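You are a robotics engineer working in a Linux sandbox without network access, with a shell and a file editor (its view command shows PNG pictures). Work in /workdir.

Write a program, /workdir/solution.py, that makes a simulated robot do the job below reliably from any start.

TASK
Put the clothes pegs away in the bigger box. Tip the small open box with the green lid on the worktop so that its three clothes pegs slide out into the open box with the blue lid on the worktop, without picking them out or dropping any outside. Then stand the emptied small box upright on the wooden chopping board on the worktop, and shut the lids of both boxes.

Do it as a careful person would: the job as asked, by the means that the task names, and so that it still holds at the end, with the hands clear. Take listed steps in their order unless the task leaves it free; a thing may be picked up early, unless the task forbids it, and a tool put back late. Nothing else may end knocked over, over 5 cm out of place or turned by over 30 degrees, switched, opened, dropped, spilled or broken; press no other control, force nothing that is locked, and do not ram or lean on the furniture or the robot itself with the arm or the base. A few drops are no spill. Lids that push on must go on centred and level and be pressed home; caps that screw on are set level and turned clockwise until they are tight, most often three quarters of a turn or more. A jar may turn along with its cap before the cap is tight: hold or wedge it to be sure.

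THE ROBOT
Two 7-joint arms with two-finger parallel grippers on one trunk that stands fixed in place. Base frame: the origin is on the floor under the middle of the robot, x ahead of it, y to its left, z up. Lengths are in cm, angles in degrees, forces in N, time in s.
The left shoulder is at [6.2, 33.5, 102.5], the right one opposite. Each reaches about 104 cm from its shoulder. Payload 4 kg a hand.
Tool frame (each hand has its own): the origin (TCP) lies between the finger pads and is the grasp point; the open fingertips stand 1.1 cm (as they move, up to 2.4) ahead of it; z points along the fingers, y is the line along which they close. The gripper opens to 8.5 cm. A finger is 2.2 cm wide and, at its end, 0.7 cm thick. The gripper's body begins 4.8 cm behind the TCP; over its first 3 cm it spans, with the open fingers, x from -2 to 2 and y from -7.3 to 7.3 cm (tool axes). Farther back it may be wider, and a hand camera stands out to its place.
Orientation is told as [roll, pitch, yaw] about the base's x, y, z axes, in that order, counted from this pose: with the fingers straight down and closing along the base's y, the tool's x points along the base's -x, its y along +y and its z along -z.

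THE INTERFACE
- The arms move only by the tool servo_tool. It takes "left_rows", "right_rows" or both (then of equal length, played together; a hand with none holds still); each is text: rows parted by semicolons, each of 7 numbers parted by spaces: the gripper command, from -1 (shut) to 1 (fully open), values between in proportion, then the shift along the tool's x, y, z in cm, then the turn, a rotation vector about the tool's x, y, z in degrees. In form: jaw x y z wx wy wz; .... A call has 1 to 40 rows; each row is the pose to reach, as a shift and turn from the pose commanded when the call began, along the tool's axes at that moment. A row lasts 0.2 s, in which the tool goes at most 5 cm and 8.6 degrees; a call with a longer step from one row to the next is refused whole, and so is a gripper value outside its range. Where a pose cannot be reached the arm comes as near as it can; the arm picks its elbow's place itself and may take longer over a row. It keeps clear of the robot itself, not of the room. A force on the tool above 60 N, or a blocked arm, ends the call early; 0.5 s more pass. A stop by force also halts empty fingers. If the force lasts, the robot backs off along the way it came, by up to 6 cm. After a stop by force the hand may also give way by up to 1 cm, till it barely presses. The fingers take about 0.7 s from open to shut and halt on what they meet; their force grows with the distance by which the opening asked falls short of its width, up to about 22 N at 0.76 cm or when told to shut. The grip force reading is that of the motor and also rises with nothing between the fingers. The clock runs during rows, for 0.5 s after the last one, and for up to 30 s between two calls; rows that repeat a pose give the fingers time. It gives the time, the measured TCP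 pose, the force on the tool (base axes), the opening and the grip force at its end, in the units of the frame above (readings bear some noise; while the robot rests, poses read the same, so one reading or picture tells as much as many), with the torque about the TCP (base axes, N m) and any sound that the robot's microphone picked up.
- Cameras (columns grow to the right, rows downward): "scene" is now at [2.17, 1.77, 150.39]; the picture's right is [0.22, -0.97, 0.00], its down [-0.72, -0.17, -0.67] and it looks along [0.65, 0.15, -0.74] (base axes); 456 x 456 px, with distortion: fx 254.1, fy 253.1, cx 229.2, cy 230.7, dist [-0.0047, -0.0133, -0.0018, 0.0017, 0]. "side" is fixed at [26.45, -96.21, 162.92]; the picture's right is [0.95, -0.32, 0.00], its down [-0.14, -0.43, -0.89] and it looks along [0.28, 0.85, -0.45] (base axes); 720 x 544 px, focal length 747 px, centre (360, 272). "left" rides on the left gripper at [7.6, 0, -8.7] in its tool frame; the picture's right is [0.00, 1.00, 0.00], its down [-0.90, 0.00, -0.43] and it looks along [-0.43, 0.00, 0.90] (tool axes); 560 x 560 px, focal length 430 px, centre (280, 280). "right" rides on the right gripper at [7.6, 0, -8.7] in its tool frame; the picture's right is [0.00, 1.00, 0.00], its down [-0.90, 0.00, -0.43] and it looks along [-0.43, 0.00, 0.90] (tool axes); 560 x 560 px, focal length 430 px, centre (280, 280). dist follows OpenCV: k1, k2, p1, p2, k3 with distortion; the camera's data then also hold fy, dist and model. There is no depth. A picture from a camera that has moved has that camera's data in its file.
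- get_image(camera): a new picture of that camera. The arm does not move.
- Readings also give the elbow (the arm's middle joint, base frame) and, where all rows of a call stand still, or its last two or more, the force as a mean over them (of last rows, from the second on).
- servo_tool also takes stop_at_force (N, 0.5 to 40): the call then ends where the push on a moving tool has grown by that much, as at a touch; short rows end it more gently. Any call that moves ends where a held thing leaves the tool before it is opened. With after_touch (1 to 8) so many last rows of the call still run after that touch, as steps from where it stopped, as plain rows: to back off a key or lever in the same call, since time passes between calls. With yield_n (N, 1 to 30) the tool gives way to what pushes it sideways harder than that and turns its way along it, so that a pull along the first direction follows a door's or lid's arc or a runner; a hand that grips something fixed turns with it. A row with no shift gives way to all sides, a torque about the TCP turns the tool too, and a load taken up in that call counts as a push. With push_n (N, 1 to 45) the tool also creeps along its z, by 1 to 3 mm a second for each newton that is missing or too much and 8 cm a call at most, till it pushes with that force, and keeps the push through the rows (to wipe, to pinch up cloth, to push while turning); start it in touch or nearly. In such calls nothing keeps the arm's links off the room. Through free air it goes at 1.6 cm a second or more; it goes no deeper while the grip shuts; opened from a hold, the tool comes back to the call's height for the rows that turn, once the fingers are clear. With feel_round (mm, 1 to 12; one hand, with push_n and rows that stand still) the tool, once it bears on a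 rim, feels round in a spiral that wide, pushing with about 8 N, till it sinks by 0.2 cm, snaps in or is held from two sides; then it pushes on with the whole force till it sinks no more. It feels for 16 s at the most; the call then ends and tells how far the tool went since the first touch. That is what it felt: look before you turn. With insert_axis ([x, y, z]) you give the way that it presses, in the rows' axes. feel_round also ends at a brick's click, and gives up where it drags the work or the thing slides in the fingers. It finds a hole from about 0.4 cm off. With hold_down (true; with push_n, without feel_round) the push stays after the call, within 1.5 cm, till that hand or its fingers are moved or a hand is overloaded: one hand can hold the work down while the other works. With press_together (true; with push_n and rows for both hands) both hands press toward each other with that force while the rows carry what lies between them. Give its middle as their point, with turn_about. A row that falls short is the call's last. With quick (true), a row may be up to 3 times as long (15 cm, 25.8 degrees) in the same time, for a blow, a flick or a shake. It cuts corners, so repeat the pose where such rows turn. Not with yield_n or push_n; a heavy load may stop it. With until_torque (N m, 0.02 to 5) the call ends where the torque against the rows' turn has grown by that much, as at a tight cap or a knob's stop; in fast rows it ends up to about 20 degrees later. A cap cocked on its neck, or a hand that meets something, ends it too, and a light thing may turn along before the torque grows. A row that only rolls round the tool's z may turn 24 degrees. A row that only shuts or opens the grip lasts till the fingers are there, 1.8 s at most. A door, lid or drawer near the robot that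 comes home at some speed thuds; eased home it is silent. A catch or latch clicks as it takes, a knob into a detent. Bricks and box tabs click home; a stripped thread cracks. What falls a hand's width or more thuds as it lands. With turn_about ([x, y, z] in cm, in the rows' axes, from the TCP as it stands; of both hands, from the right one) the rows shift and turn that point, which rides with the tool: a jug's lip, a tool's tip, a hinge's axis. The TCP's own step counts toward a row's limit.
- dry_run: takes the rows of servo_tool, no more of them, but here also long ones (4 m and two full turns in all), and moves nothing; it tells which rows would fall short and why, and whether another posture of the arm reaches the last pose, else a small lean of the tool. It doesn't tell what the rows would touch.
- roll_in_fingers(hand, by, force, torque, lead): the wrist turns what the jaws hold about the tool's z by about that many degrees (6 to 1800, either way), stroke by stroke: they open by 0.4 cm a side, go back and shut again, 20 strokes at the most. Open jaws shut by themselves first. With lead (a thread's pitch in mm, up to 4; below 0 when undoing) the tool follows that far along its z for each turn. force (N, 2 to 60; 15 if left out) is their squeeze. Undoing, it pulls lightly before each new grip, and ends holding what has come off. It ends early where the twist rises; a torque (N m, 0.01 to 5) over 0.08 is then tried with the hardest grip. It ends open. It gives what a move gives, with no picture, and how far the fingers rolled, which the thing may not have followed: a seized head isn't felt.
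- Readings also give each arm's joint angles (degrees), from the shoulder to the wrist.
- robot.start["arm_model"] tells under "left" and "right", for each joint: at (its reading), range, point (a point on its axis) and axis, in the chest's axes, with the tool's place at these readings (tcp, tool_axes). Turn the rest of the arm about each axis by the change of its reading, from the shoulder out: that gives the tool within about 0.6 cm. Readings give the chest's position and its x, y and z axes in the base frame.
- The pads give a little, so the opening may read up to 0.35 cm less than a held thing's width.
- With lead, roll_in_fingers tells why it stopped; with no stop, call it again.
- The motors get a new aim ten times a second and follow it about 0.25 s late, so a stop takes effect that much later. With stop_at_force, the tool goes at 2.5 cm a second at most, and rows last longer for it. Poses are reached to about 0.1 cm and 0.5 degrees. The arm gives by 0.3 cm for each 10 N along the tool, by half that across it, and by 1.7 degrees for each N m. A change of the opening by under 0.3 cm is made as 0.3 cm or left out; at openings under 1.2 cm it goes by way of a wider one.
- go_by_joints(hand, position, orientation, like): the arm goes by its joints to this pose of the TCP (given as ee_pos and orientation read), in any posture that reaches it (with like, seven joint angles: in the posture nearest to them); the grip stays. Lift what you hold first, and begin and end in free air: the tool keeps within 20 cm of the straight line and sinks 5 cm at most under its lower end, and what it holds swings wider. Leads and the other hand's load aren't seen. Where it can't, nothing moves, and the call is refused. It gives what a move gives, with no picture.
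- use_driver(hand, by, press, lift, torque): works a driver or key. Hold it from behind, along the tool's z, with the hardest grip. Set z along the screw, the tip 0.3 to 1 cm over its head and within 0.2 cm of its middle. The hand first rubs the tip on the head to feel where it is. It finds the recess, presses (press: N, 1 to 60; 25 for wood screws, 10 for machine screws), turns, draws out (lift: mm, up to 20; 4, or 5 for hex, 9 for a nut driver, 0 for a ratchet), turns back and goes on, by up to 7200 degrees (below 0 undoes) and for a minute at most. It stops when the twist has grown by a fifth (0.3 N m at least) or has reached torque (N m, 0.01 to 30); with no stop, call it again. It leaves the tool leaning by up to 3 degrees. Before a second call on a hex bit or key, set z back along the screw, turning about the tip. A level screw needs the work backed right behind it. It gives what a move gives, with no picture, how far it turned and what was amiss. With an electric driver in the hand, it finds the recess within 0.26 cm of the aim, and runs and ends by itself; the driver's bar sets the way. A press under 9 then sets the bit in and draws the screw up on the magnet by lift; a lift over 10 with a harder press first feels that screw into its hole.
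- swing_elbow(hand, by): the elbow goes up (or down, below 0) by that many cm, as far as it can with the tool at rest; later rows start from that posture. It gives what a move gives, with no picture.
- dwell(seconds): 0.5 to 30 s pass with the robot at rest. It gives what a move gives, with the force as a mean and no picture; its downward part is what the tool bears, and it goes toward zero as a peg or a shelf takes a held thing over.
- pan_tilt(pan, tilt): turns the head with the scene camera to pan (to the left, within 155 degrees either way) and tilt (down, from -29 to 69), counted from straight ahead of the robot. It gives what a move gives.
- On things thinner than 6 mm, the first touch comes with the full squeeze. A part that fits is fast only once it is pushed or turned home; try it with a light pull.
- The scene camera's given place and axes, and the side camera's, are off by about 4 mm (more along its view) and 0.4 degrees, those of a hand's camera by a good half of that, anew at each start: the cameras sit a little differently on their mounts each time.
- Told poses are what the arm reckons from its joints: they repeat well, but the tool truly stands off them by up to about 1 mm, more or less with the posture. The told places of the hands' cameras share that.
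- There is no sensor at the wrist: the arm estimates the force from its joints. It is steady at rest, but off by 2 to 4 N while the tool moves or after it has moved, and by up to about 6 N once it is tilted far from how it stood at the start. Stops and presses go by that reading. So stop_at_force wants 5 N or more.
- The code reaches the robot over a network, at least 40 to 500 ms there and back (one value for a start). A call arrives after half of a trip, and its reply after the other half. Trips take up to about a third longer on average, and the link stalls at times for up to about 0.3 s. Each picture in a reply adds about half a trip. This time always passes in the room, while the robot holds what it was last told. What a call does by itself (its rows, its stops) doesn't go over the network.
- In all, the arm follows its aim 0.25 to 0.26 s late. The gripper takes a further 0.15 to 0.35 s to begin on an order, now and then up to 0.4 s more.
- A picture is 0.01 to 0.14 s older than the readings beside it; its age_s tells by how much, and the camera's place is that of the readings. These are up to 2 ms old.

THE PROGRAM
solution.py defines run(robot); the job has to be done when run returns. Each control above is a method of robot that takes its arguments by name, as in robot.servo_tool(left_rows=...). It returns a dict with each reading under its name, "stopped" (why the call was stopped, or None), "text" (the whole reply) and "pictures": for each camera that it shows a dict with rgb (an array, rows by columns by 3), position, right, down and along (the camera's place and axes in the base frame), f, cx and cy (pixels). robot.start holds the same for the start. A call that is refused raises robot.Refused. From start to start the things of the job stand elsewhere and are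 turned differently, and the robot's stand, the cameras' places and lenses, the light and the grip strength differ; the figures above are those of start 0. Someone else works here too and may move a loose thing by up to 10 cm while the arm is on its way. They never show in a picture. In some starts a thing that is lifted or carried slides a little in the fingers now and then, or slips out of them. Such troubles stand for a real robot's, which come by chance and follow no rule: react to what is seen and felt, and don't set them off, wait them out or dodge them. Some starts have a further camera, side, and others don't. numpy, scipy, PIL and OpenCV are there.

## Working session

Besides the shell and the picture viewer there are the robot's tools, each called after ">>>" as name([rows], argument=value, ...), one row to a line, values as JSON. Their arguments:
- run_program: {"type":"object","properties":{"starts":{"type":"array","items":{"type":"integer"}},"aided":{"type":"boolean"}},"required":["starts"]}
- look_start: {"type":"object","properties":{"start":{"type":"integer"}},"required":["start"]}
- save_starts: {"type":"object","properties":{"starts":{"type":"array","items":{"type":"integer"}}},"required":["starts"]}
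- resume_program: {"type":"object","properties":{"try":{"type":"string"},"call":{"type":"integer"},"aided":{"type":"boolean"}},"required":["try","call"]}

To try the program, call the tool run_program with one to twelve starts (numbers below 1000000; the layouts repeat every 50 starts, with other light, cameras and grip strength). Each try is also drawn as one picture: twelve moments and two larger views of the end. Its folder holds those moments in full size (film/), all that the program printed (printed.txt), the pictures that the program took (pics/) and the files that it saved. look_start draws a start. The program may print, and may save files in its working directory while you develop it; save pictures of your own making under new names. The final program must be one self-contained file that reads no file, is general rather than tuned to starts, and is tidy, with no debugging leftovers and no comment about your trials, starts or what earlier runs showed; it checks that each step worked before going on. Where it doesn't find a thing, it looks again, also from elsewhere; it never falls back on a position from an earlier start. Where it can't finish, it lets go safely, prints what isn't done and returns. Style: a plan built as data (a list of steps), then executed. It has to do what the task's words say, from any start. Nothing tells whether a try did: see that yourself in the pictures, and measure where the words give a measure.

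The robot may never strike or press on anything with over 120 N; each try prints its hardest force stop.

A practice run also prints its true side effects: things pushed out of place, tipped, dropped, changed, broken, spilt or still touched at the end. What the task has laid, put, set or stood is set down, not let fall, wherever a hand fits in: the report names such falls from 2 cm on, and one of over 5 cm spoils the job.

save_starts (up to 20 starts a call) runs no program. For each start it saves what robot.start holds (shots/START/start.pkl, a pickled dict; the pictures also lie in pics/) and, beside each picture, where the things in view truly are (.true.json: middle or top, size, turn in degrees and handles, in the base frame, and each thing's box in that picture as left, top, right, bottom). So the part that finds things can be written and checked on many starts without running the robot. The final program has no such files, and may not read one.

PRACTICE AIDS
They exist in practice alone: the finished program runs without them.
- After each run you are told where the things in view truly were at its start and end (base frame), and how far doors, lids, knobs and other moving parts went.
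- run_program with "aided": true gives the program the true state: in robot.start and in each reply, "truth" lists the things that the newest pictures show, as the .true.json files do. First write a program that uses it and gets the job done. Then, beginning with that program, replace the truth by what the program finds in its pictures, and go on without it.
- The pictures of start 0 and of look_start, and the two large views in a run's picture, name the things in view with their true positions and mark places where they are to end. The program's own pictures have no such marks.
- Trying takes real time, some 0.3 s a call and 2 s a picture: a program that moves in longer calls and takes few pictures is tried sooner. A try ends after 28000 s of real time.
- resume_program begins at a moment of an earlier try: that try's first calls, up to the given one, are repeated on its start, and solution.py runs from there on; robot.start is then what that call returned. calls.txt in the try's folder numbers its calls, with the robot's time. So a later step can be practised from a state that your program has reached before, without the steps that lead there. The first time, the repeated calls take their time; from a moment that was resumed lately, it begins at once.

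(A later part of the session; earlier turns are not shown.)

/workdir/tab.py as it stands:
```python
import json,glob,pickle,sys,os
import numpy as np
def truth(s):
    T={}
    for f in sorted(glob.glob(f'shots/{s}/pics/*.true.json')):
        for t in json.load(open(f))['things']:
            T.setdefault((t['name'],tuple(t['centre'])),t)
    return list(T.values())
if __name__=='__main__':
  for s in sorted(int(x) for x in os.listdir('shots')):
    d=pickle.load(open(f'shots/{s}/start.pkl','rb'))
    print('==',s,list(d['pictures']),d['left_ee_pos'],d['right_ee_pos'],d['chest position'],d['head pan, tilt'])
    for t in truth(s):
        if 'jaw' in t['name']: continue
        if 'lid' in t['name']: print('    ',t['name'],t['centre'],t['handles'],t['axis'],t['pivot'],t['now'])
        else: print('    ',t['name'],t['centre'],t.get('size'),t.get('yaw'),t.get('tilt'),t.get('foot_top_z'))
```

```bash
cd /workdir; sed -n 420,571p src/e_job.py; cat wrap.py; cat ed.py
```

```text
            arm.follow(poses[4:] + [poses[-1]] * 4, step=0.6, swing=2.2)
        finally:
            if 7.3 < arm.width:
                arm.retrace(poses, step=1.5)
        view = self.view(arm.name)
        if peg_share([view], self.feel_grip(view)) > 0.03:
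            raise Setback('a peg is still in the small box')
        self.emptied = True

    def good_stands(self, side):
        """The stands on the board where a hand could get at the small box's lid."""
        for cost, pose in board_stands(self.room, self.room.small, side):
            there = replace(self.room, small=replace(self.room.small, pose=pose))
            if there.small.lid < LID_HANDOVER + 20 or any(self.able(way.poses) for way in lid_pinches(there)):
                yield cost, pose

    def stand(self):
        arm = self.holder
        self.locate_board()
        self.feel_grip()
        level = end_grip(self.side)
        level[:3, 3] = self.grip[:3, 3]

        def ways(height):
            return (Way(cost, [shift(z=height) @ pose @ level], [arm.name], pose) for cost, pose in self.good_stands(self.side))

        way = self.carry(ways(3)) or self.swing_to(self.rank(ways(8)))
        if way is None:
            self.put_down()
            raise Setback('the hand that had the small box cannot reach the board')
        board = find_board(self.look(), self.room.board)
        self.room.board = self.room.board if board is None else board
        if not self.room.on_board(replace(self.room.small, pose=way.detail), 1.5):
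            raise Setback('the board is no longer where it was')
        self.feel_grip()
        self.set_down(arm, way.detail @ level)
        self.release()
        self.locate('small')
        if self.room.small.position[2] < BOARD_TOP - 0.5 or not self.room.on_board(self.room.small, 0.5):
            raise Setback('the small box does not stand on the board')
        self.stood = True

    def turn_small_lid(self):
        """The light box would slide away from a push, so its lid is held and turned."""
        ranked = self.rank(sorted(lid_pinches(self.room)))
        self.stood = bool(ranked)
        arm, way = self.go_to_start(ranked, 'reach the green lid', AJAR)
        self.confirm(arm, 'small')
        poses = lid_pinch(self.room.small, *way.detail)
        self.lids_touched.add('small')
        try:
            arm.follow([poses[0], poses[1] @ shift(z=-4)])
            if arm.follow([poses[1]], step=0.6, force=10):
                raise Setback('the fingers met the green lid')
            arm.grip(SHUT)
            arm.follow(poses[1:-1], step=1.0, swing=5.0)
            self.room.small = replace(self.room.small, lid=LID_HANDOVER)
        finally:
            arm.grip(AJAR - 0.25)
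            arm.follow([arm.pose @ shift(z=-6)], step=1.5)
        self.locate('small')

    def push_lid(self, which):
        box = getattr(self.room, which)
        arm, way = self.go_to_start(self.rank(sorted(lid_pushes(self.room, box))), f'reach the {box.colour} lid', SHUT)
        self.confirm(arm, which)
        box = getattr(self.room, which)
        poses, clicks = lid_push(box, way.detail)[0], arm.clicks
        self.lids_touched.add(which)
        try:
            arm.follow(poses[:1], step=1.5)
            touched = arm.follow(poses[1:-1], step=0.5, force=14) or arm.follow([shift(z=-2.2) @ poses[-1]], step=0.2, force=9)
            pressed = touched and arm.pose[2, 3] < poses[-1][2, 3] + 0.45
            setattr(self.room, which, replace(box, lid=0.0))
        finally:
            arm.follow([shift(z=4) @ arm.pose @ shift(z=-3)])
        self.park(arm)
        self.locate(which)
        if not (pressed or arm.clicks > clicks) or abs(getattr(self.room, which).lid) > 8:
            raise Setback(f'the {box.colour} lid has not shut')
        self.shut.add(which)

    def shut_small(self):
        if self.room.small.lid > LID_HANDOVER + 20:
            self.turn_small_lid()
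        if self.room.small.lid > LID_HANDOVER + 20:
            raise Setback('the green lid has not turned')
        self.push_lid('small')

    def shut_lunch(self):
        self.locate('lunch')
        self.push_lid('lunch')

    def clear(self):
        """Take the hands away, and see that everything is as it should be."""
        self.park(*self.arms.values())
        views = self.look()
        self.locate_board(views)
        for which in ('small', 'lunch'):
            self.locate(which, views)
            if abs(getattr(self.room, which).lid) > 8:
                self.shut.discard(which)
        self.stood = self.room.on_board(self.room.small, 0.0)
        self.cleared = self.stood and len(self.shut) == 2

    def give_up(self):
        """Stand the small box down if it is in a hand, and take the hands away."""
        if self.holder is not None:
            self.put_down()
        self.park(*self.arms.values())


# ---------------------------------------------------------------- the plan

@dataclass(frozen=True)
class Step:
    text: str
    action: object
    done: object
    tries: int


PLAN = [
    Step('find the boxes and the board', Job.survey, lambda job: job.surveyed, 3),
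    Step('take the small box', Job.take, lambda job: job.stood or job.holder is not None, 12),
    Step('tip the pegs into the lunch box', Job.pour, lambda job: job.emptied, 8),
    Step('stand the small box on the board', Job.stand, lambda job: job.stood, 6),
    Step('shut the small box', Job.shut_small, lambda job: 'small' in job.shut, 6),
    Step('shut the lunch box', Job.shut_lunch, lambda job: 'lunch' in job.shut, 6),
    Step('take the hands away and check', Job.clear, lambda job: job.cleared, 3),
]


def run(robot):
    """Always do the first step of the plan that is not done, until all are or one has no tries left."""
    job = Job(robot)
    tries = {step: step.tries for step in PLAN}
    while undone := [step for step in PLAN if not step.done(job)]:
        step = undone[0]
        if not tries[step]:
            try:
                job.give_up()
            except (Setback, robot.Refused) as trouble:
                print(f'while letting go: {trouble}')
            print('Not done: ' + '; '.join(step.text for step in undone) + '.')
            return
        tries[step] -= 1
        try:
            step.action(job)
        except (Setback, robot.Refused) as trouble:
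            print(f'{step.text}: {trouble}')
    print('The pegs are in the lunch box, the small box stands on the board and both lids are shut.')


# ---- development wrapper
np.set_printoptions(precision=1,suppress=True,linewidth=220)
_run=run
def run(robot):
    import time,traceback
    f=open('log.txt','w');S={'t':0,'truth':{},'pic':0,'n':0}
    def L(*a): print(f"[{S['n']:3d} {S['t']:6.1f}]",*a,file=f,flush=True)
    def note(o):
        S['n']+=1
        S['t']=o.get('time',S['t'])
        for t in o.get('truth') or []:
            if t['name']!='clothes peg': S['truth'][t['name']]=t
        if o.get('truth'): S['pegs']=[t['centre'] for t in o['truth'] if t['name']=='clothes peg']
    note(robot.start);S['n']=0
    class R:
        Refused=robot.Refused
        start=robot.start
        def __getattr__(s,n):
            def g(**k):
                try: o=getattr(robot,n)(**k)
                except robot.Refused as e: L(n,'REFUSED',e);raise
                note(o);return o
            return g
        def get_image(s,camera):
            o=robot.get_image(camera=camera);note(o);S['pic']+=1;L('   pic',S['pic'],camera);return o
        def go_by_joints(s,**k):
            try: o=robot.go_by_joints(**k)
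            except robot.Refused as e: L('joints REFUSED',k['hand'],np.array(k['like']),e);raise
            note(o);h=k['hand'];q=np.array(o[h+'_joint angles'])
            L('   joints',h[0],np.array(o[h+'_ee_pos']),q,'dq %.0f'%np.abs(q-k['like']).max(),o['stopped'] or '');return o
        def servo_tool(s,**k):
            h='left' if 'left_rows' in k else 'right';a=S['job'].arms[h];p0=a.pose;q0=a.joints
            rows=[list(map(float,r.split())) for r in k[h+'_rows'].split(';')]
            try: o=robot.servo_tool(**k)
            except robot.Refused as e: L('servo REFUSED',e);raise
            note(o)
            ps=[p0@from_vectors(r[1:4],r[4:]) for r in rows];tr=a.track([p0,*ps],q0);q=np.array(o[h+'_joint angles'])
            heard=[l for l in o['text'].split('\n') if 'heard' in l]
            L('   servo',h[0],len(rows),'j%.1f'%rows[-1][0],np.array(o[h+'_ee_pos']),'err',np.array(o[h+'_ee_pos'])-ps[-1][:3,3],'F',np.array(o[h+'_ft_force']),'w',o[h+'_width'],q,'dq',None if tr is None else '%.0f'%np.abs(q-tr[-1]).max(),{x:y for x,y in k.items() if 'rows' not in x} or '',(o['stopped'] or '')[:90],*heard)
            return o
    def wrapm(name,after=None):
        old=getattr(Job,name)
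        def new(s,*a,**k):
            S['job']=s;t=time.process_time()
            r=old(s,*a,**k)
            if after: after(s,r,a,k,time.process_time()-t)
            return r
        setattr(Job,name,new)
    def cmp(box,which):
        n={'small':'snack box','lunch':'lunch box'}[which];t=S['truth'].get(n);l=S['truth'].get(n+' lid')
        e=''
        if t: e=f"ERR {box.position[:2]-t['centre'][:2]} {wrap(heading(box.pose)-t['yaw']):.1f} lid {l and round(box.lid-l['now'],1)} tilt {t['tilt']}"
        return f"{which} {box.position} {heading(box.pose):.1f} lid {box.lid:.1f} {e}"
    wrapm('locate',lambda s,r,a,k,t:L('  locate',r,cmp(getattr(s.room,a[0]),a[0]),'%.1fs'%t))
    def ab(s,r,a,k,t):
        b=S['truth'].get('bamboo chopping board');L('  board',s.room.board[:2,3],round(heading(s.room.board)),b and (b['centre'][:2],b['yaw']),'edge',s.room.edge)
    wrapm('locate_board',ab)
    def fg(s,r,a,k,t):
        d=inverse(end_grip(s.side))@s.grip;tt=S['truth'].get('snack box')
        L('  grip',d[:3,3],rotation_vector(d),tt and place(r.pose,[0,0,2.25])-tt['centre'],'pegs',S.get('pegs'))
    wrapm('feel_grip',fg)
    def gs(s,r,a,k,t):
        z=r[1].poses[0][:3,2];L('  way',a[1],r[0].name,'c%.1f'%r[1].cost,'yaw %.0f pitch %.0f'%(math.degrees(math.atan2(z[1],z[0])),-math.degrees(math.asin(max(-1,z[2])))),'%.1fs'%t)
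    wrapm('go_to_start',gs)
    wrapm('carry',lambda s,r,a,k,t:r and L('  carry','reach over the lunch box' if len(r.poses)>1 else 'to board','c%.1f'%r.cost,r.detail if isinstance(r.detail,tuple) else '','%.1fs'%t))
    global peg_share,PLAN
    ops=peg_share
    def ps(*a):
        r=ops(*a);L('  peg share %.3f'%r);return r
    peg_share=ps
    def st(step):
        def act(job):
            S['job']=job;L('STEP',step.text)
            try: step.action(job)
            except Exception as e: L('SETBACK',e);raise
        return replace(step,action=act)
    PLAN=[st(s) for s in PLAN]
    try: _run(R())
    except Exception: L(traceback.format_exc());raise
    finally: L('END');print('time',S['t'],'calls',S['n'])
def sub(f,a,b,n=1):
    f='/workdir/'+f
    t=open(f).read();assert t.count(a)>=1,(f,a);assert n==0 or t.count(a)==1,('many',f,a);open(f,'w').write(t.replace(a,b))
def cut(f,a,b,new):
    f='/workdir/'+f
    t=open(f).read();i=t.index(a);j=t.index(b,i) if b else len(t);open(f,'w').write(t[:i]+new+t[j:])
```

```bash
cd /workdir; cat src/b_vision.py
```

```text
# ---------------------------------------------------------------- seeing

class View:
    """A picture with its camera, and how much each pixel looks like each thing.

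    Colours are judged against the worktop's tint, which takes out the camera's colour cast.
    The robot is given as spheres (x, y, z, radius); what it may hide speaks against nothing.
    """

    def __init__(self, picture, robot, tint=None, sideways=None):
        self.axes = np.array([picture['right'], picture['down'], picture['along']], float)
        self.origin = np.array(picture['position'], float) + (sideways or 0.0) * self.axes[0]
        self.doubt = ([0.4, 0.4, 0.6], 0.007) if sideways is None else ([0.03, 0.2, 0.2], 0.003)
        self.focal = np.array([picture['f'], picture.get('fy', picture['f'])], float)
        self.centre = np.array([picture['cx'], picture['cy']], float) - 0.5
        self.dist = picture.get('dist')
        self.rgb = np.asarray(picture['rgb'], np.float32)
        self.size = np.array(self.rgb.shape[1::-1])
        log = np.log(cv2.GaussianBlur(self.rgb, (0, 0), 0.8) + 6.0)
        red, blue = log[..., 0] - log[..., 1], log[..., 2] - log[..., 1]
        if tint is None:
            worktop = grid(np.arange(45, 75), np.arange(-35, 15), [WORKTOP])
            worktop = worktop[self.project(worktop)[1]]
            tint = [np.median(self.read(c, worktop)[0]) for c in (red, blue)] if len(worktop) else [0.0, -0.2]
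        self.tint = tint
        red, blue = red - tint[0], blue - tint[1]
        self.light = log.mean(-1)
        self.colour = {
            'green': np.minimum(ramp(-red, 0.1, 0.22), ramp(-blue, -0.08, 0.1)),
            'blue': ramp(blue - red, 0.2, 0.38),
            'wood': np.minimum(ramp(red, 0.12, 0.22), ramp(-blue, 0.03, 0.15)) * ramp(-red, -0.9, -0.7),
            'peg': ramp(np.maximum(np.abs(blue - red), red), 0.85, 1.0),
        }
        self.hidden = self.silhouette(robot)
        bare = (1 - ramp(blue - red, 0.03, 0.11)) * ramp(self.light, 3.2, 3.7)
        in_front = np.maximum(self.hidden, np.maximum(self.colour['green'], self.colour['blue']))
        # Greys and blacks say little against a colour, as they may be glare or shade. Greys speak for a milky wall.
        against = (0.15 + 0.85 * bare) * (1 - in_front)
        self.evidence = {name: match - (1 - match) * against for name, match in self.colour.items()}
        self.evidence['wall'] = (ramp(self.light, 3.2, 3.7) - 2 * bare) * (1 - in_front)

    def silhouette(self, spheres):
        mask = np.zeros(self.rgb.shape[:2], np.float32)
        local = (spheres[:, :3] - self.origin) @ self.axes.T
        for (x, y, depth), radius in zip(local, 1.2 * spheres[:, 3] + 0.5):
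            if depth > radius:
                scale = self.focal[0] / depth
                cv2.circle(mask, np.int32(self.centre + scale * np.array([x, y])).tolist(), int(scale * radius), 1.0, -1)
        return mask

    def rays(self, colour):
        """The directions in which the largest patches of a colour are seen."""
        _, _, stats, centres = cv2.connectedComponentsWithStats((self.colour[colour] > 0.5).astype(np.uint8))
        largest = [i for i in np.argsort(-stats[1:, cv2.CC_STAT_AREA])[:5] + 1 if stats[i, cv2.CC_STAT_AREA] > 40]
        return np.c_[(centres[largest] - self.centre) / self.focal, np.ones(len(largest))] @ self.axes

    def project(self, points):
        """The pixels of points, and whether each lies in the picture."""
        local = (points - self.origin) @ self.axes.T
        flat = local[..., :2] / np.maximum(local[..., 2:], 0.1)
        inside = (local[..., 2] > 1.0) & (np.abs(flat).max(-1) < 1.3)
        if self.dist is not None:
            k1, k2, p1, p2, k3 = self.dist
            x, y = np.moveaxis(np.clip(flat, -1.3, 1.3), -1, 0)
            r = x * x + y * y
            gain = 1 + r * (k1 + r * (k2 + r * k3))
            flat = np.stack([x * gain + 2 * p1 * x * y + p2 * (r + 2 * x * x),
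                             y * gain + 2 * p2 * x * y + p1 * (r + 2 * y * y)], -1)
        pixels = flat * self.focal + self.centre
        return pixels, inside & (pixels >= 0).all(-1) & (pixels <= self.size - 1).all(-1)

    def read(self, image, points):
        """An image's values at points in the room (0 out of view), and which are in view."""
        pixels, inside = self.project(points)
        index = np.rint(pixels * inside[..., None]).astype(int)
        return image[index[..., 1], index[..., 0]] * inside, inside


def sample(image, pixels):
    return map_coordinates(image, [pixels[..., 1], pixels[..., 0]], order=1, mode='nearest')


def finger_offsets(view, tool):
    """How far a hand's camera sits to the right of its told place, by the open fingertips."""
    offsets = np.arange(-24, 24.1, 0.5)
    errors = []
    for side in (-1, 1):
        edge = place(tool, grid(np.linspace(-0.7, 0.3, 9), [4.25 * side], [0.9]))
        inward = view.project(edge)[0][:, None] - side * offsets[:, None] * [1, 0]
        light = sample(view.light, inward)
        rise = light[:, 4:] - light[:, :-4] - 0.5 * (light[:, :-4] - light.min(1)[:, None])
        errors.append(offsets[2:-2][rise.argmax(1)] * ((edge - view.origin) @ view.axes[2]) / view.focal[0])
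    left, right = errors
    return list((right - left)[np.abs(left + right) < 0.7] / 2)


def at_spots(spots, points):
    """Points of a thing's frame in the room, with the thing at each (x, y, z, yaw)."""
    cos, sin = np.cos(np.radians(spots[:, 3:])), np.sin(np.radians(spots[:, 3:]))
    x, y, z = np.transpose(points)
    return np.stack([cos * x - sin * y, sin * x + cos * y, 0 * cos + z], -1) + spots[:, None, :3]


def facing_share(view, middle, normal):
    """How squarely a view looks at flat patches."""
    ray = middle - view.origin
    return np.abs((ray * normal).sum(-1)) / np.linalg.norm(ray, axis=-1) + 0.05


def box_scores(views, box, spots):
    """How well the box fits the views at each spot: its lid's colour on the lid and not around it, and its walls."""
    hinge, size = box.hinge(), np.array([box.length, box.width, 0])
    beside = np.vstack([grid([-0.66, 0.66], [0.25, 0.6, 0.95], [0]), grid([-0.35, 0.35], [-0.2, 1.25], [0])]) * size
    walls = grid([-0.45, -0.15, 0.15, 0.45], [-0.45, 0, 0.45], [0]) * size + [0, 0, box.height / 2]
    lid, beside, walls = (at_spots(spots, points) for points in (place(hinge, box.lid_points()), place(hinge, beside), walls))
    normals = at_spots(spots, [hinge[:3, 2]])[:, 0] - spots[:, :3]
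    return sum(facing_share(view, lid.mean(1), normals)
               * (view.read(view.evidence[box.colour], lid)[0].mean(1) - 0.7 * view.read(view.colour[box.colour], beside)[0].mean(1))
               + 0.12 * view.read(view.evidence['wall'], walls)[0].mean(1) for view in views)


def best_spot(score, spots, step, swing, keep=8):
    """The spot that scores best, climbing in ever finer steps from the best few."""
    around = grid([-1, 0, 1], [-1, 0, 1], [0], [-1, 0, 1]) * [step, step, 0, swing]
    values = score(spots)
    spots = spots[np.argsort(-values)[:keep]]
    for scale in (1.0, 1.0, 1.0, 0.6, 0.6, 0.6, 0.4, 0.4, 0.25, 0.25, 0.12, 0.12):
        trials = spots[:, None] + around * scale
        values = score(trials.reshape(-1, 4)).reshape(len(spots), -1)
        spots, values = trials[np.arange(len(spots)), values.argmax(1)], values.max(1)
    return spots[values.argmax()], values.max()


def spot_pose(spot):
    return shift(*spot[:3]) @ turn('z', spot[3])


def coverage(views, colour, points):
    """The largest share of these points that one of the views shows in this colour."""
    return max(view.read(view.colour[colour], points)[0].mean() for view in views)


def lid_edges(view, box, reach):
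    """Points of the lid's outline (lid frame), with the pixels and normals of the edges seen there."""
    lid = box.pose @ box.hinge()
    eye = place(inverse(lid), view.origin)
    corners = box.lid_outline()
    points, ahead = [], []
    for a, b in zip(corners, np.roll(corners, -1, 0)):
        length = np.linalg.norm(b - a)
        along = (b - a) / length
        shows_rim = (eye[:2] - a) @ [along[1], -along[0]] > 0
        face = np.sign(eye[2]) * LID_THICKNESS / 2 * (-1 if shows_rim else 1)
        for distance in np.arange(0.5, length - 0.4, 0.4):
            points.append([*(a + along * distance), face])
            ahead.append([*along, 0])
    points = np.array(points)
    pixels, inside = view.project(place(lid, points))
    tangent = view.project(place(lid, points + 0.1 * np.array(ahead)))[0] - pixels
    normals = np.sign(eye[2]) * tangent[:, ::-1] * [-1, 1] / (np.linalg.norm(tangent, axis=1)[:, None] + 1e-9)
    span = max(3.0, reach * view.focal[0] / np.linalg.norm(eye))
    offsets = np.arange(-span - 2, span + 2.01, 0.5)
    lines = pixels[:, None] + offsets[:, None] * normals[:, None]
    match = sample(view.colour[box.colour], lines)
    index = np.cumsum(match - 0.5, 1).argmax(1)
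    found = pixels + offsets[index, None] * normals
    across = found[:, None] + np.arange(-3.25, 3.3, 0.5)[:, None] * normals[:, None]
    match = sample(view.colour[box.colour], across)
    colours = np.stack([sample(view.rgb[..., c], across) for c in range(3)], -1)
    contrast = colours[:, :2].mean(1) - colours[:, -2:].mean(1)
    share = ((colours - colours[:, -2:].mean(1)[:, None]) * contrast[:, None]).sum(-1)
    share = np.clip(share / ((contrast ** 2).sum(-1)[:, None] + 1e-9), 0, 1)
    found += (0.5 * share.sum(1) - 3.5)[:, None] * normals
    good = (inside & (np.abs(offsets[index]) <= span) & (match[:, 2] > 0.5) & (match[:, -2] < 0.5)
            & (sample(view.hidden, across[:, -1]) < 0.5) & (found > 4).all(1) & (found < view.size - 5).all(1))
    return points[good], found[good], normals[good]


@dataclass
class Fit:
    box: Box
    support: float
    shown: float
    missing: float

    @property
    def sound(self):
        return self.support > 15 and self.shown > 0.2 and self.missing < 0.22 * self.shown


def fit_lid(views, box, moved, spreads, reaches=(1.5, 0.8, 0.4)):
    """Lay the lid's outline on its edges in the views.

    moved(values) gives the box changed by values of about the size of spreads. Each view may be
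    a little out of line. Returns the box, the number of edge points that agree with it, and how
    much of the lid, summed over the views, shows in its colour and how much is plainly missing.
    """
    count = len(spreads)
    slack = [view.doubt[0] + view.doubt[1] * np.linalg.norm(view.origin - box.position) for view in views]
    scale = np.concatenate([spreads, *slack])
    values = np.zeros(len(scale))
    for reach in reaches:
        edges = [lid_edges(view, moved(values[:count] * scale[:count]), reach) for view in views]

        def errors(trial):
            sized = trial * scale
            changed = moved(sized[:count])
            lid = changed.pose @ changed.hinge()
            return np.concatenate([
                ((view.project(place(lid, points) + offset @ view.axes)[0] - found) * normals).sum(1)
                for view, offset, (points, found, normals) in zip(views, sized[count:].reshape(-1, 3), edges)])

        def softened(trial):
            error = errors(trial)
            return np.r_[np.sign(error) * np.sqrt(np.log1p(error ** 2)), trial]

        values = least_squares(softened, values, max_nfev=25).x
    box = moved(values[:count] * scale[:count])
    lid, shown, missing = box.pose @ box.hinge(), 0.0, 0.0
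    for view, offset in zip(views, (values * scale)[count:].reshape(-1, 3)):
        evidence = view.read(view.evidence[box.colour], place(lid, box.lid_points()) + offset @ view.axes)[0]
        share = facing_share(view, lid[:3, 3], lid[:3, 2])
        shown += share * np.maximum(evidence, 0).mean()
        missing += share * (evidence < -0.5).mean()
    return Fit(box, np.exp(-errors(values) ** 2).sum() - 0.5 * values @ values, shown, missing)


def fit_standing(views, box, spread, lid_spread):
    def moved(v):
        return replace(box, pose=shift(*v[:2]) @ box.pose @ turn('z', v[2]), lid=box.lid + v[3])
    return fit_lid(views, box, moved, [spread, spread, 5 * spread, lid_spread])


def surprise(known, spots, lid):
    """What speaks against a box being so far from how it was last known."""
    if known.pose is None:
        return 0.0
    return (0.15 * ramp(np.abs(wrap(spots[:, 3] - heading(known.pose))), 40, 120) + 0.1 * ramp(abs(lid - known.lid), 10, 40)
            + 0.1 * ramp(np.linalg.norm(spots[:, :3] - known.position, axis=1), 11, 20))


def box_fits(views, box, levels, angles, room):
    """Fits of the box, standing anywhere in the front of the worktop, to the patches of its lid's colour."""
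    rays = [(view.origin, ray) for view in views for ray in view.rays(box.colour) if ray[2] < -0.05]
    rough = []
    for level, angle in itertools.product(levels, angles if rays else ()):
        trial, yaws = replace(box, lid=angle), grid([0], [0], [level], np.arange(0, 360, 12))
        middles = at_spots(yaws, place(trial.hinge(), [(0, box.width / 2, 0)]))[:, 0]
        spots = np.vstack([yaws + np.c_[origin[:2] + ray[:2] * (middles[0, 2] - origin[2]) / ray[2] - middles[:, :2], 0 * yaws[:, 2:]]
                           for origin, ray in rays])

        def score(spots, trial=trial):
            return box_scores(views, trial, spots) - surprise(box, spots, trial.lid) - 9 * ~room.bears(spots[:, :3])

        spot, value = best_spot(score, spots, 2.5, 12.0)
        rough.append((value, replace(trial, pose=spot_pose(spot))))
    rough.sort(key=lambda entry: -entry[0])
    return [fit_standing(views, trial, 3.0, 1.0 if len(angles) == 1 else 10.0) for value, trial in rough[:3] if value > 0]


def find_box(views, box, levels, angles, room):
    """The box as the views show it, or None. If it has a pose, it is taken to be there unless it looks otherwise."""
    def merit(fit):
        spot = np.array([[*fit.box.position, heading(fit.box.pose)]])
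        score = fit.shown - fit.missing + box_scores(views, fit.box, spot) - 3 * surprise(box, spot, fit.box.lid)
        return fit.support + 50 * score[0]

    fits = [(merit(fit), fit) for fit in box_fits(views, box, levels, angles, room) if fit.sound]
    if box.pose is not None:
        fit = fit_standing(views, box, 0.4, 1.0 if len(angles) == 1 else 4.0)
        fits += [(1.15 * merit(fit) + 10, fit)] if fit.sound else []
    return max(fits, key=lambda entry: entry[0])[1].box if fits else None


def peg_share(views, box):
    """The largest share of a box's floor that a view shows in a peg's strong colour."""
    floor = grid(np.linspace(-1, 1, 40) * (box.length / 2 - 0.7), np.linspace(-1, 1, 30) * (box.width / 2 - 0.6), [1.0])
    return coverage(views, 'peg', place(box.pose, floor))


def find_edge(views):
    """The x of the worktop's front edge: the last sharp line, going in, that runs across the views."""
    xs, ys = np.arange(24, 52, 0.25), np.arange(-35, 16, 1.0)
    lines = []
    for view in views:
        light, inside = view.read(view.light, grid(xs, ys, [WORKTOP]).reshape(len(xs), len(ys), 3))
        inside = inside.all(0)
        if inside.sum() >= 15:
            change = np.abs(np.median((light[3:] - light[:-3])[:, inside], axis=1))
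            lines += list(xs[1:-2][change > 0.1][-1:])
    return float(np.median(lines)) if lines else None


def find_board(views, known=None):
    """The board's pose, or None. It is taken to be where it was known unless it looks otherwise."""
    points = grid(np.linspace(-0.47, 0.47, 13), np.linspace(-0.46, 0.46, 10), [1]) * BOARD_SIZE
    beside = np.vstack([grid([-0.55, 0.55], np.linspace(-0.4, 0.4, 5), [0.5]),
                        grid(np.linspace(-0.4, 0.4, 6), [-0.57, 0.57], [0.5])]) * BOARD_SIZE

    def score(spots):
        return sum(view.read(view.evidence['wood'], at_spots(spots, points))[0].mean(1)
                   - 0.5 * view.read(view.colour['wood'], at_spots(spots, beside))[0].mean(1) for view in views)

    spot, value = best_spot(score, grid(np.arange(35, 90, 5), np.arange(-60, 70, 5), [WORKTOP], np.arange(0, 180, 15)), 5.0, 15.0)
    unmoved = known is not None and score(np.array([[*known[:3, 3], heading(known)]]))[0] > 0.9 * value
    pose = known if unmoved else spot_pose(spot)
    return pose if value > 0.5 and coverage(views, 'wood', place(pose, points)) > 0.25 else None
```

```bash
cd /workdir; cat mock.py mall.sh summ.py lg.sh dbg.py; ls runs | tail -30
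```

```text
import sys,pickle,time,prog
from prog import *
from tab import truth
np.set_printoptions(precision=1,suppress=True,linewidth=190)
class Ref(Exception):pass
class Mock:
    Refused=Ref
    def __init__(s,d):
        s.start=dict(d);s.st=dict(d);s.k={h:Arm(None,s.st,h) for h in HANDS};s.n=0;s.hops=0
    def put(s,h,q,pose):
        s.st[h+'_joint angles']=list(q);s.st[h+'_ee_pos']=list(pose[:3,3]);s.st[h+'_orientation']=list(Rotation.from_matrix((pose@POINT_DOWN)[:3,:3]).as_euler('xyz',degrees=True));s.st['stopped']=None;s.st['text']='';s.n+=1
        return dict(s.st)
    def go_by_joints(s,hand,position,orientation,like):
        s.hops+=1;return s.put(hand,like,s.k[hand].chain(np.array(like))[0])
    def servo_tool(s,left_rows=None,right_rows=None,stop_at_force=None):
        h='left' if left_rows else 'right';a=s.k[h];p0=a.pose;q=a.joints;p=p0
        rows=[list(map(float,r.split())) for r in (left_rows or right_rows).split(';')]
        for r in rows:
            pp=p0@from_vectors(r[1:4],r[4:]);qq=a.solve(pp,q)
            if qq is None or a.slack(qq)<0: print('   mock: short',h,q);break
            q,p=qq,pp
        j=rows[-1][0];w=(j+1)*4.25
        if j==-1:
            if s.st[h+'_width']>8.4 and min(gap(s.job.room.small.pose@end_grip(sd),p)[0] for sd in (1,-1))<1: w=8.0
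            elif 7<s.st[h+'_width']<8.4: w=8.0
            else: w=0.3
        s.st[h+'_width']=w
        o=s.put(h,q,p)
        if stop_at_force==9: o['stopped']='touch'
        return o
def play(d,S,L,B,E,verbose=True):
    log=[]
    class J(Job):
        def __init__(s,r): super().__init__(r);r.job=s
        def view(s,c): return None
        def locate(s,w,views=None,busy=None):
            if getattr(s.room,w) is None: setattr(s.room,w,{'small':replace(SMALL_BOX,pose=S),'lunch':replace(LUNCH_BOX,pose=L)}[w])
            return True
        def locate_board(s,v=None): s.room.board=B
        def find(s,w,v): return None
        def feel_grip(s,v=None): return replace(s.room.small,pose=s.holder.pose@inverse(s.grip))
        def go_to_start(s,ways,purpose,jaw=OPEN):
            t=time.time();h=s.robot.hops;arm,way=super().go_to_start(ways,purpose,jaw)
            z=way.poses[0][:3,2];log.append(f"{purpose.split()[0 if 'lid' not in purpose else -2]}:{arm.name[0]} c{way.cost:.1f} y{math.degrees(math.atan2(z[1],z[0])):.0f} p{-math.degrees(math.asin(max(-1,z[2]))):.0f} h{s.robot.hops-h}");return arm,way
        def carry(s,ways):
            way=super().carry(ways);purpose='' if way is None else 'lunch' if len(way.poses)>1 else 'board'
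            if 'lunch' in purpose:
                lip=place(way.poses[5]@inverse(s.grip),LIP);sl=math.degrees(math.asin(abs((way.poses[5]@inverse(s.grip))[2,0])))
                log.append(f"POUR {way.detail} c{way.cost:.1f} z{lip[2]-92:.1f} s{sl:.0f}")
            elif 'board' in purpose: log.append(f"put {way.cost:.1f}")
            else: log.append('NOCARRY')
            return way
    old=prog.Job;prog.Job=J;prog.peg_share=lambda *a:0;prog.find_board=lambda *a:None;prog.find_edge=lambda v:E
    out=[];prog.print=lambda *a:out.append(a[0])
    r=Mock(d);t=time.time()
    try: run(r)
    finally: prog.Job=old
    ok=out[-1].startswith('The pegs')
    return ok,f"{time.time()-t:.0f}s n{r.n} "+' | '.join(log)+('' if ok and len(out)==1 else '\n     '+'\n     '.join(dict.fromkeys(out)))
def layout(s):
    T={t['name']:t for t in truth(s)};P=lambda n:spot_pose([*T[n]['centre'][:2],92,T[n]['yaw']])
    return pickle.load(open(f'shots/{s}/start.pkl','rb')),P('snack box'),P('lunch box'),P('bamboo chopping board'),T['snack box']['centre'][0]-13.8
if __name__=='__main__':
    for s in map(int,sys.argv[1:]):
        ok,msg=play(*layout(s));print(s,msg,flush=True)
cd /workdir; sh build.sh
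export OMP_NUM_THREADS=1 OPENBLAS_NUM_THREADS=1
python3 mock.py $(seq 0 2 39) > /tmp/m0.txt 2>&1 &
python3 mock.py $(seq 1 2 39) > /tmp/m1.txt 2>&1
wait
python3 - <<'P'
import re
t=open('/tmp/m0.txt').read()+open('/tmp/m1.txt').read()
b=re.split(r'\n(?=\d)',t)
for x in sorted(b,key=lambda x:int(x.split()[0]) if x[0].isdigit() else 99): print(x.rstrip()[:420])
P
import sys,glob,re
import numpy as np
for d in sorted(glob.glob(f'/workdir/runs/{sys.argv[1]}*'),key=lambda d:int(d.split('start')[-1])):
    t=open(d+'/log.txt',errors='replace').read();o=[]
    errs=[];dq=0
    for l in t.split('\n'):
        b=re.sub(r' +',' ',l[13:]).strip();n=l[1:4].strip()
        if b.startswith('way'): o.append(re.sub(r'way (\w+) .*?(\w+ lid|rim|box|elsewhere) (\w)\w+ (c\S+) yaw (\S+) pitch (\S+).*',r'\1/\2:\3 \4 y\5 p\6',b))
        elif b.startswith('carry'): o.append(re.sub(r'carry .* (lunch box|board|down) (.*) \S+s$',r'\1 \2',b))
        elif b.startswith(('SETBACK','servo REF','joints REF')) or 'Error' in b: o.append(f'\n   !![{n}] '+b[:150]+'\n  ')
        elif b.startswith('peg share') and float(b.split()[-1])>0.003: o.append(b)
        elif b.startswith('locate False'): o.append(f'[{n}]MOVED')
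        if 'heard' in b: o.append(f'[{n}]'+b.split('heard:')[1].strip())
        m=re.search(r'ERR \[ *(\S+) +(\S+) *\] (\S+) lid (\S+)',b)
        if m:
            e=[float(x) if x!='None' else 0 for x in m.groups()];errs.append(e)
            if np.hypot(*e[:2])>0.8 or abs(e[2])>3 or abs(e[3])>4: o.append(f'\n   ??[{n}] '+b[:110]+'\n  ')
        m=re.match(r'grip \[(.*?)\] \[(.*?)\]',b)
        if m:
            p,r=(np.array(x.split(),float) for x in m.groups())
            if np.linalg.norm(p)>0.7 or np.linalg.norm(r)>3: o.append(f'[{n}]grip{p}{r}')
        if b.startswith('servo') and 'REF' not in b:
            F=np.array(re.search(r'F \[(.*?)\]',b).group(1).split(),float)
            if np.linalg.norm(F)>9: o.append(f'[{n}]F{np.linalg.norm(F):.0f}')
            m=re.search(r'dq (\S+)',b).group(1)
            if m=='None' or float(m)>10: o.append(f'[{n}]dq{m}')
    e=np.abs(errs).max(0) if errs else ''
    print(d.split('/')[-1],' | '.join(o),'maxerr',e)
# usage: lg.sh RUN [pattern]
for d in /workdir/runs/$1*; do echo "== $d"; grep -aE "${2:-STEP|SETBACK|REFUSED|way|carry|locate|grip |peg share|stopped|heard|Error|board}" $d/log.txt | sed -E 's/\{.stop_at_force.: ([0-9]+)\}/sf\1/; s/ +/ /g; s/: the force on the tool changed//' | cut -c1-${W:-170}; done
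from mock import *
def setup(s):
    d,S,L,B,E=layout(s)
    r=Mock(d);job=Job(r);r.job=job;job.room=Room(E,B,replace(SMALL_BOX,pose=S),replace(LUNCH_BOX,pose=L))
    job.park(*job.arms.values());return job
def why(job,w):
    for a in job.arms.values():
        for q in a.postures(w.poses[0]):
            k=next((k for k in range(2,len(w.poses)+1) if a.track(w.poses[:k],q) is None),None)
            tr=a.track(w.poses[:k-1] if k else w.poses,q)
            if abs(q[2]+25)<1: print('     ',a.name,q,k,len(w.poses),tr[-1],round(job.arm_gaps(a,tr).min(),1))
if __name__=='__main__':
  for s in map(int,sys.argv[1:]):
    job=setup(s);room=job.room
    rk=job.rank(job.courses());w=rk[0][1];print(s,round(rk[0][0],1),rk[0][2].name,w.detail[0],room.small.position,w.detail[1][:3,3],round(heading(w.detail[1])),'best direct',[round(r[0],1) for r in rk if r[1].detail[1] is None][:1])
    ws=list(rim_moves(room,w.detail[1]));print('   n',len(ws))
    for x in ws[:1]: why(job,x)
011_start6
012_start0
013_start1
013_start2
013_start3
013_start4
013_start5
013_start9
014_start1
014_start3
014_start5
014_start6
014_start7
014_start8
015_start10
015_start11
015_start12
015_start13
015_start14
015_start15
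015_start16
015_start17
016_start10
016_start12
016_start15
016_start17
016_start18
016_start19
016_start20
016_start53
```

```bash
cd /workdir; grep -av "pic " runs/016_start18/log.txt | sed -E 's/ +/ /g' | cut -c1-260 | head -70
```

```text
[ 0 0.0] STEP find the boxes and the board
[ 1 2.4] joints r [ 39. -18.4 124.1] [ 6.9 6.9 0.1 66.6 -20.6 106.8 123.3] dq 0 
[ 2 4.5] joints r [ 40.9 -26.9 127.3] [-10.4 -0.3 14.6 79. -41.7 102. 105.3] dq 15 
[ 3 7.3] joints r [ 42. -38. 133.1] [-53. -7.1 3.1 91. -62.1 96.4 86.3] dq 4 
[ 4 9.8] joints l [ 36.6 24.7 124.8] [ 13.3 -4.8 24.5 81.3 -28.7 100.5 117.8] dq 5 
[ 5 12.3] joints l [ 42.1 38. 133. ] [-24.7 -8.6 25.9 91.6 -58.3 91.9 83.9] dq 1 
[ 9 12.3] board [51.6 43.6] 68 ([51.9, 44.3], 65.0) edge 33.5
[ 9 12.3] locate True lunch [69.4 -4.3 92. ] 41.0 lid 114.7 ERR [-0.1 0.4] 0.0 lid -0.3 tilt 0 0.3s
[ 9 12.3] locate True small [46.8 5.2 92. ] 0.0 lid 114.7 ERR [-0.2 0.2] 0.0 lid -0.3 tilt 0 0.3s
[ 9 12.3] STEP take the small box
[ 10 25.1] joints r [ 48.3 -9.5 125.4] [-28.7 -2.3 -23. 109. -78. 63. 55.8] dq 8 
[ 11 27.7] joints r [ 27.8 10.7 108.6] [ 11.7 1.9 -33.9 127.7 -94. 28.8 24.9] dq 1 
[ 12 30.5] joints r [ 41.6 4.8 108.2] [ 17.8 3.6 -35.4 123. -88.8 -11.1 37. ] dq 2 
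[ 13 33.3] joints r [ 50. -4.7 117.3] [ 24.7 5.1 -36.1 117.7 -87.5 -50.9 52.8] dq 1 
[ 14 36.1] joints r [ 48.1 -15.3 130.7] [ 32.5 6.4 -35.5 113.3 -83.4 -90.5 65.7] dq 4 
[ 15 38.5] joints r [ 38.4 5.2 102.2] [ 51.6 37.9 -47.5 114.5 -89.2 -94.8 36.8] dq 2 
[ 15 38.5] way grip the small box right c4.7 yaw 0 pitch 23 0.1s
[ 19 38.5] locate True small [46.7 5.1 92. ] -0.1 lid 114.8 ERR [-0.3 0.1] -0.1 lid -0.2 tilt 0 0.5s
[ 20 41.6] servo r 5 j1.0 [38.4 5.1 95.5] err [ 0. -0. 0.] F [-0.4 3.7 -0.4] w 8.52 [ 54. 46.2 -44.2 117.9 -84.9 -95.3 26.4] dq 0 
[ 24 41.6] locate True small [46.7 5. 92. ] -0.1 lid 114.6 ERR [-0.3 0. ] -0.1 lid -0.4 tilt 0 0.4s
[ 25 43.8] servo r 1 j1.0 [38.3 5.1 95.5] err [0. 0. 0.] F [-0.2 3.1 -1.1] w 8.52 [ 54.4 46.4 -44. 117.3 -85.5 -95.7 26.8] dq 0 
[ 26 46.8] servo r 12 j1.0 [43.8 5. 94.2] err [-0. -0. -0.] F [-1. 2.3 -0.6] w 8.52 [ 48.3 47.9 -41.3 116.1 -78.4 -91.2 29. ] dq 0 {'stop_at_force': 12} 
[ 27 48.6] servo r 3 j-1.0 [43.8 5. 94.2] err [-0. 0. -0.] F [-0.9 2.1 -0.6] w 8.0 [ 48.4 47.9 -41.3 116.1 -78.4 -91.3 29. ] dq 0 
[ 28 48.6] grip [-0.2 0. -0. ] [0. 0.1 0. ] [-0.5 0.1 0.1] pegs [[47.3, 6.9, 93.0], [47.3, 4.9, 93.0], [47.2, 2.9, 93.0]]
[ 28 48.6] STEP tip the pegs into the lunch box
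[ 29 48.6] grip [-0.2 -0. -0. ] [-0. 0.1 0. ] [-0.5 0.1 0.1] pegs [[47.3, 6.9, 93.0], [47.3, 4.9, 93.0], [47.2, 2.9, 93.0]]
[ 30 56.0] servo r 27 j-1.0 [ 60.4 -3. 112.5] err [0.1 0. 0. ] F [ 1.8 -0.4 -2. ] w 8.0 [-31.5 30.7 -72.9 112.5 -41. -15.4 67.3] dq 1 
[ 30 56.0] carry reach over the lunch box c4.7 (1, 40, 12, 3.1) 0.3s
[ 33 56.0] locate True lunch [69.4 -4.3 92. ] 41.3 lid 115.2 ERR [-0.1 0.4] 0.3 lid 0.2 tilt 0 0.2s
[ 34 56.0] grip [-0.2 0. 0. ] [-0.1 0.4 -0. ] [-0.5 -0.2 0.2] pegs [[62.0, 0.4, 111.2], [63.2, -1.1, 111.2], [64.5, -2.7, 111.2]]
[ 35 61.4] servo r 18 j-1.0 [ 61.2 -3. 108.8] err [ 0. -0.1 -0.1] F [ 4. -1.7 0.8] w 8.0 [-36.7 49.6 -70.7 104.9 -71.7 12.5 46.6] dq 2 
[ 36 66.5] servo r 31 j-1.0 [ 63.6 -5.4 107.8] err [-0.5 0.5 0.7] F [ 2.5 0.2 -0.7] w 8.0 [ -38.5 96.3 -106.5 110.2 -58.2 -22.1 31.9] dq 11 stopped in row 23 (right hand): the arm was blocked (upper arm on something outside); the heard: thud, thud
[ 37 67.5] servo r 22 j-1.0 [ 63.6 -5.4 108.2] err [ 3.3 -2.4 -4.3] F [ 3.1 -0.6 0.2] w 8.0 [ -38.5 96.3 -106.6 110. -58.1 -21.5 31.3] dq 65 stopped in row 3 (right hand): the arm was blocked (upper arm on something outside); the c
[ 37 67.5] SETBACK the right arm stopped short (stopped in row 3 (right hand): the arm was blocked (upper arm on something outside); the commanded pose is now the measured one)
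[ 37 67.5] STEP tip the pegs into the lunch box
[ 38 67.5] grip [-0.2 0. 0.3] [-0. 0.6 -0. ] [-0.4 -0.6 -0. ] pegs [[73.2, -7.1, 92.9], [71.1, -6.2, 92.9]]
[ 39 67.5] grip [-0.2 0. 0.2] [ 0.1 0.4 -0. ] [-0.4 -0.6 -0. ] pegs [[73.2, -7.1, 92.9], [71.1, -6.2, 92.9]]
[ 39 67.5] SETBACK there is no room to put the small box down
[ 39 67.5] STEP tip the pegs into the lunch box
[ 40 67.5] grip [-0.2 0. 0.2] [ 0.1 0.5 -0. ] [-0.4 -0.6 -0. ] pegs [[73.2, -7.1, 92.9], [71.1, -6.2, 92.9]]
[ 41 67.5] grip [-0.2 0. 0.2] [ 0.1 0.4 -0. ] [-0.4 -0.6 -0. ] pegs [[73.2, -7.1, 92.9], [71.1, -6.2, 92.9]]
[ 41 67.5] SETBACK there is no room to put the small box down
[ 41 67.5] STEP tip the pegs into the lunch box
[ 42 67.5] grip [-0.2 0. 0.2] [ 0.1 0.5 -0. ] [-0.4 -0.6 -0. ] pegs [[73.2, -7.1, 92.9], [71.1, -6.2, 92.9]]
[ 43 67.5] grip [-0.2 0. 0.2] [ 0.1 0.4 -0. ] [-0.4 -0.6 -0. ] pegs [[73.2, -7.1, 92.9], [71.1, -6.2, 92.9]]
[ 43 67.5] SETBACK there is no room to put the small box down
[ 43 67.5] STEP tip the pegs into the lunch box
[ 44 67.5] grip [-0.2 0. 0.2] [ 0.1 0.4 -0. ] [-0.4 -0.6 -0. ] pegs [[73.2, -7.1, 92.9], [71.1, -6.2, 92.9]]
[ 45 67.5] grip [-0.2 0. 0.2] [ 0.1 0.5 -0. ] [-0.4 -0.6 -0. ] pegs [[73.2, -7.1, 92.9], [71.1, -6.2, 92.9]]
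[ 45 67.5] SETBACK there is no room to put the small box down
[ 45 67.5] STEP tip the pegs into the lunch box
[ 46 67.5] grip [-0.2 0. 0.2] [ 0.1 0.5 -0. ] [-0.4 -0.6 -0. ] pegs [[73.2, -7.1, 92.9], [71.1, -6.2, 92.9]]
[ 47 67.5] grip [-0.2 0. 0.2] [ 0. 0.6 -0. ] [-0.4 -0.6 -0. ] pegs [[73.2, -7.1, 92.9], [71.1, -6.2, 92.9]]
[ 47 67.5] SETBACK there is no room to put the small box down
[ 47 67.5] STEP tip the pegs into the lunch box
[ 48 67.5] grip [-0.2 0. 0.1] [-0.2 0.9 -0. ] [-0.3 -0.5 -0. ] pegs [[73.2, -7.1, 92.9], [71.1, -6.2, 92.9]]
[ 49 67.5] grip [-0.2 0. 0.1] [-0.2 0.9 -0. ] [-0.3 -0.5 -0. ] pegs [[73.2, -7.1, 92.9], [71.1, -6.2, 92.9]]
[ 49 67.5] SETBACK there is no room to put the small box down
[ 49 67.5] STEP tip the pegs into the lunch box
[ 50 67.5] grip [-0.2 0. 0.2] [-0.1 0.8 -0. ] [-0.3 -0.5 -0. ] pegs [[73.2, -7.1, 92.9], [71.1, -6.2, 92.9]]
[ 51 67.5] grip [-0.2 0. 0.1] [-0.1 0.8 -0. ] [-0.3 -0.5 -0. ] pegs [[73.2, -7.1, 92.9], [71.1, -6.2, 92.9]]
[ 51 67.5] SETBACK there is no room to put the small box down
[ 52 67.5] grip [-0.2 0. 0.1] [-0.2 1. -0. ] [-0.3 -0.5 -0. ] pegs [[73.2, -7.1, 92.9], [71.1, -6.2, 92.9]]
[ 52 67.5] END
```

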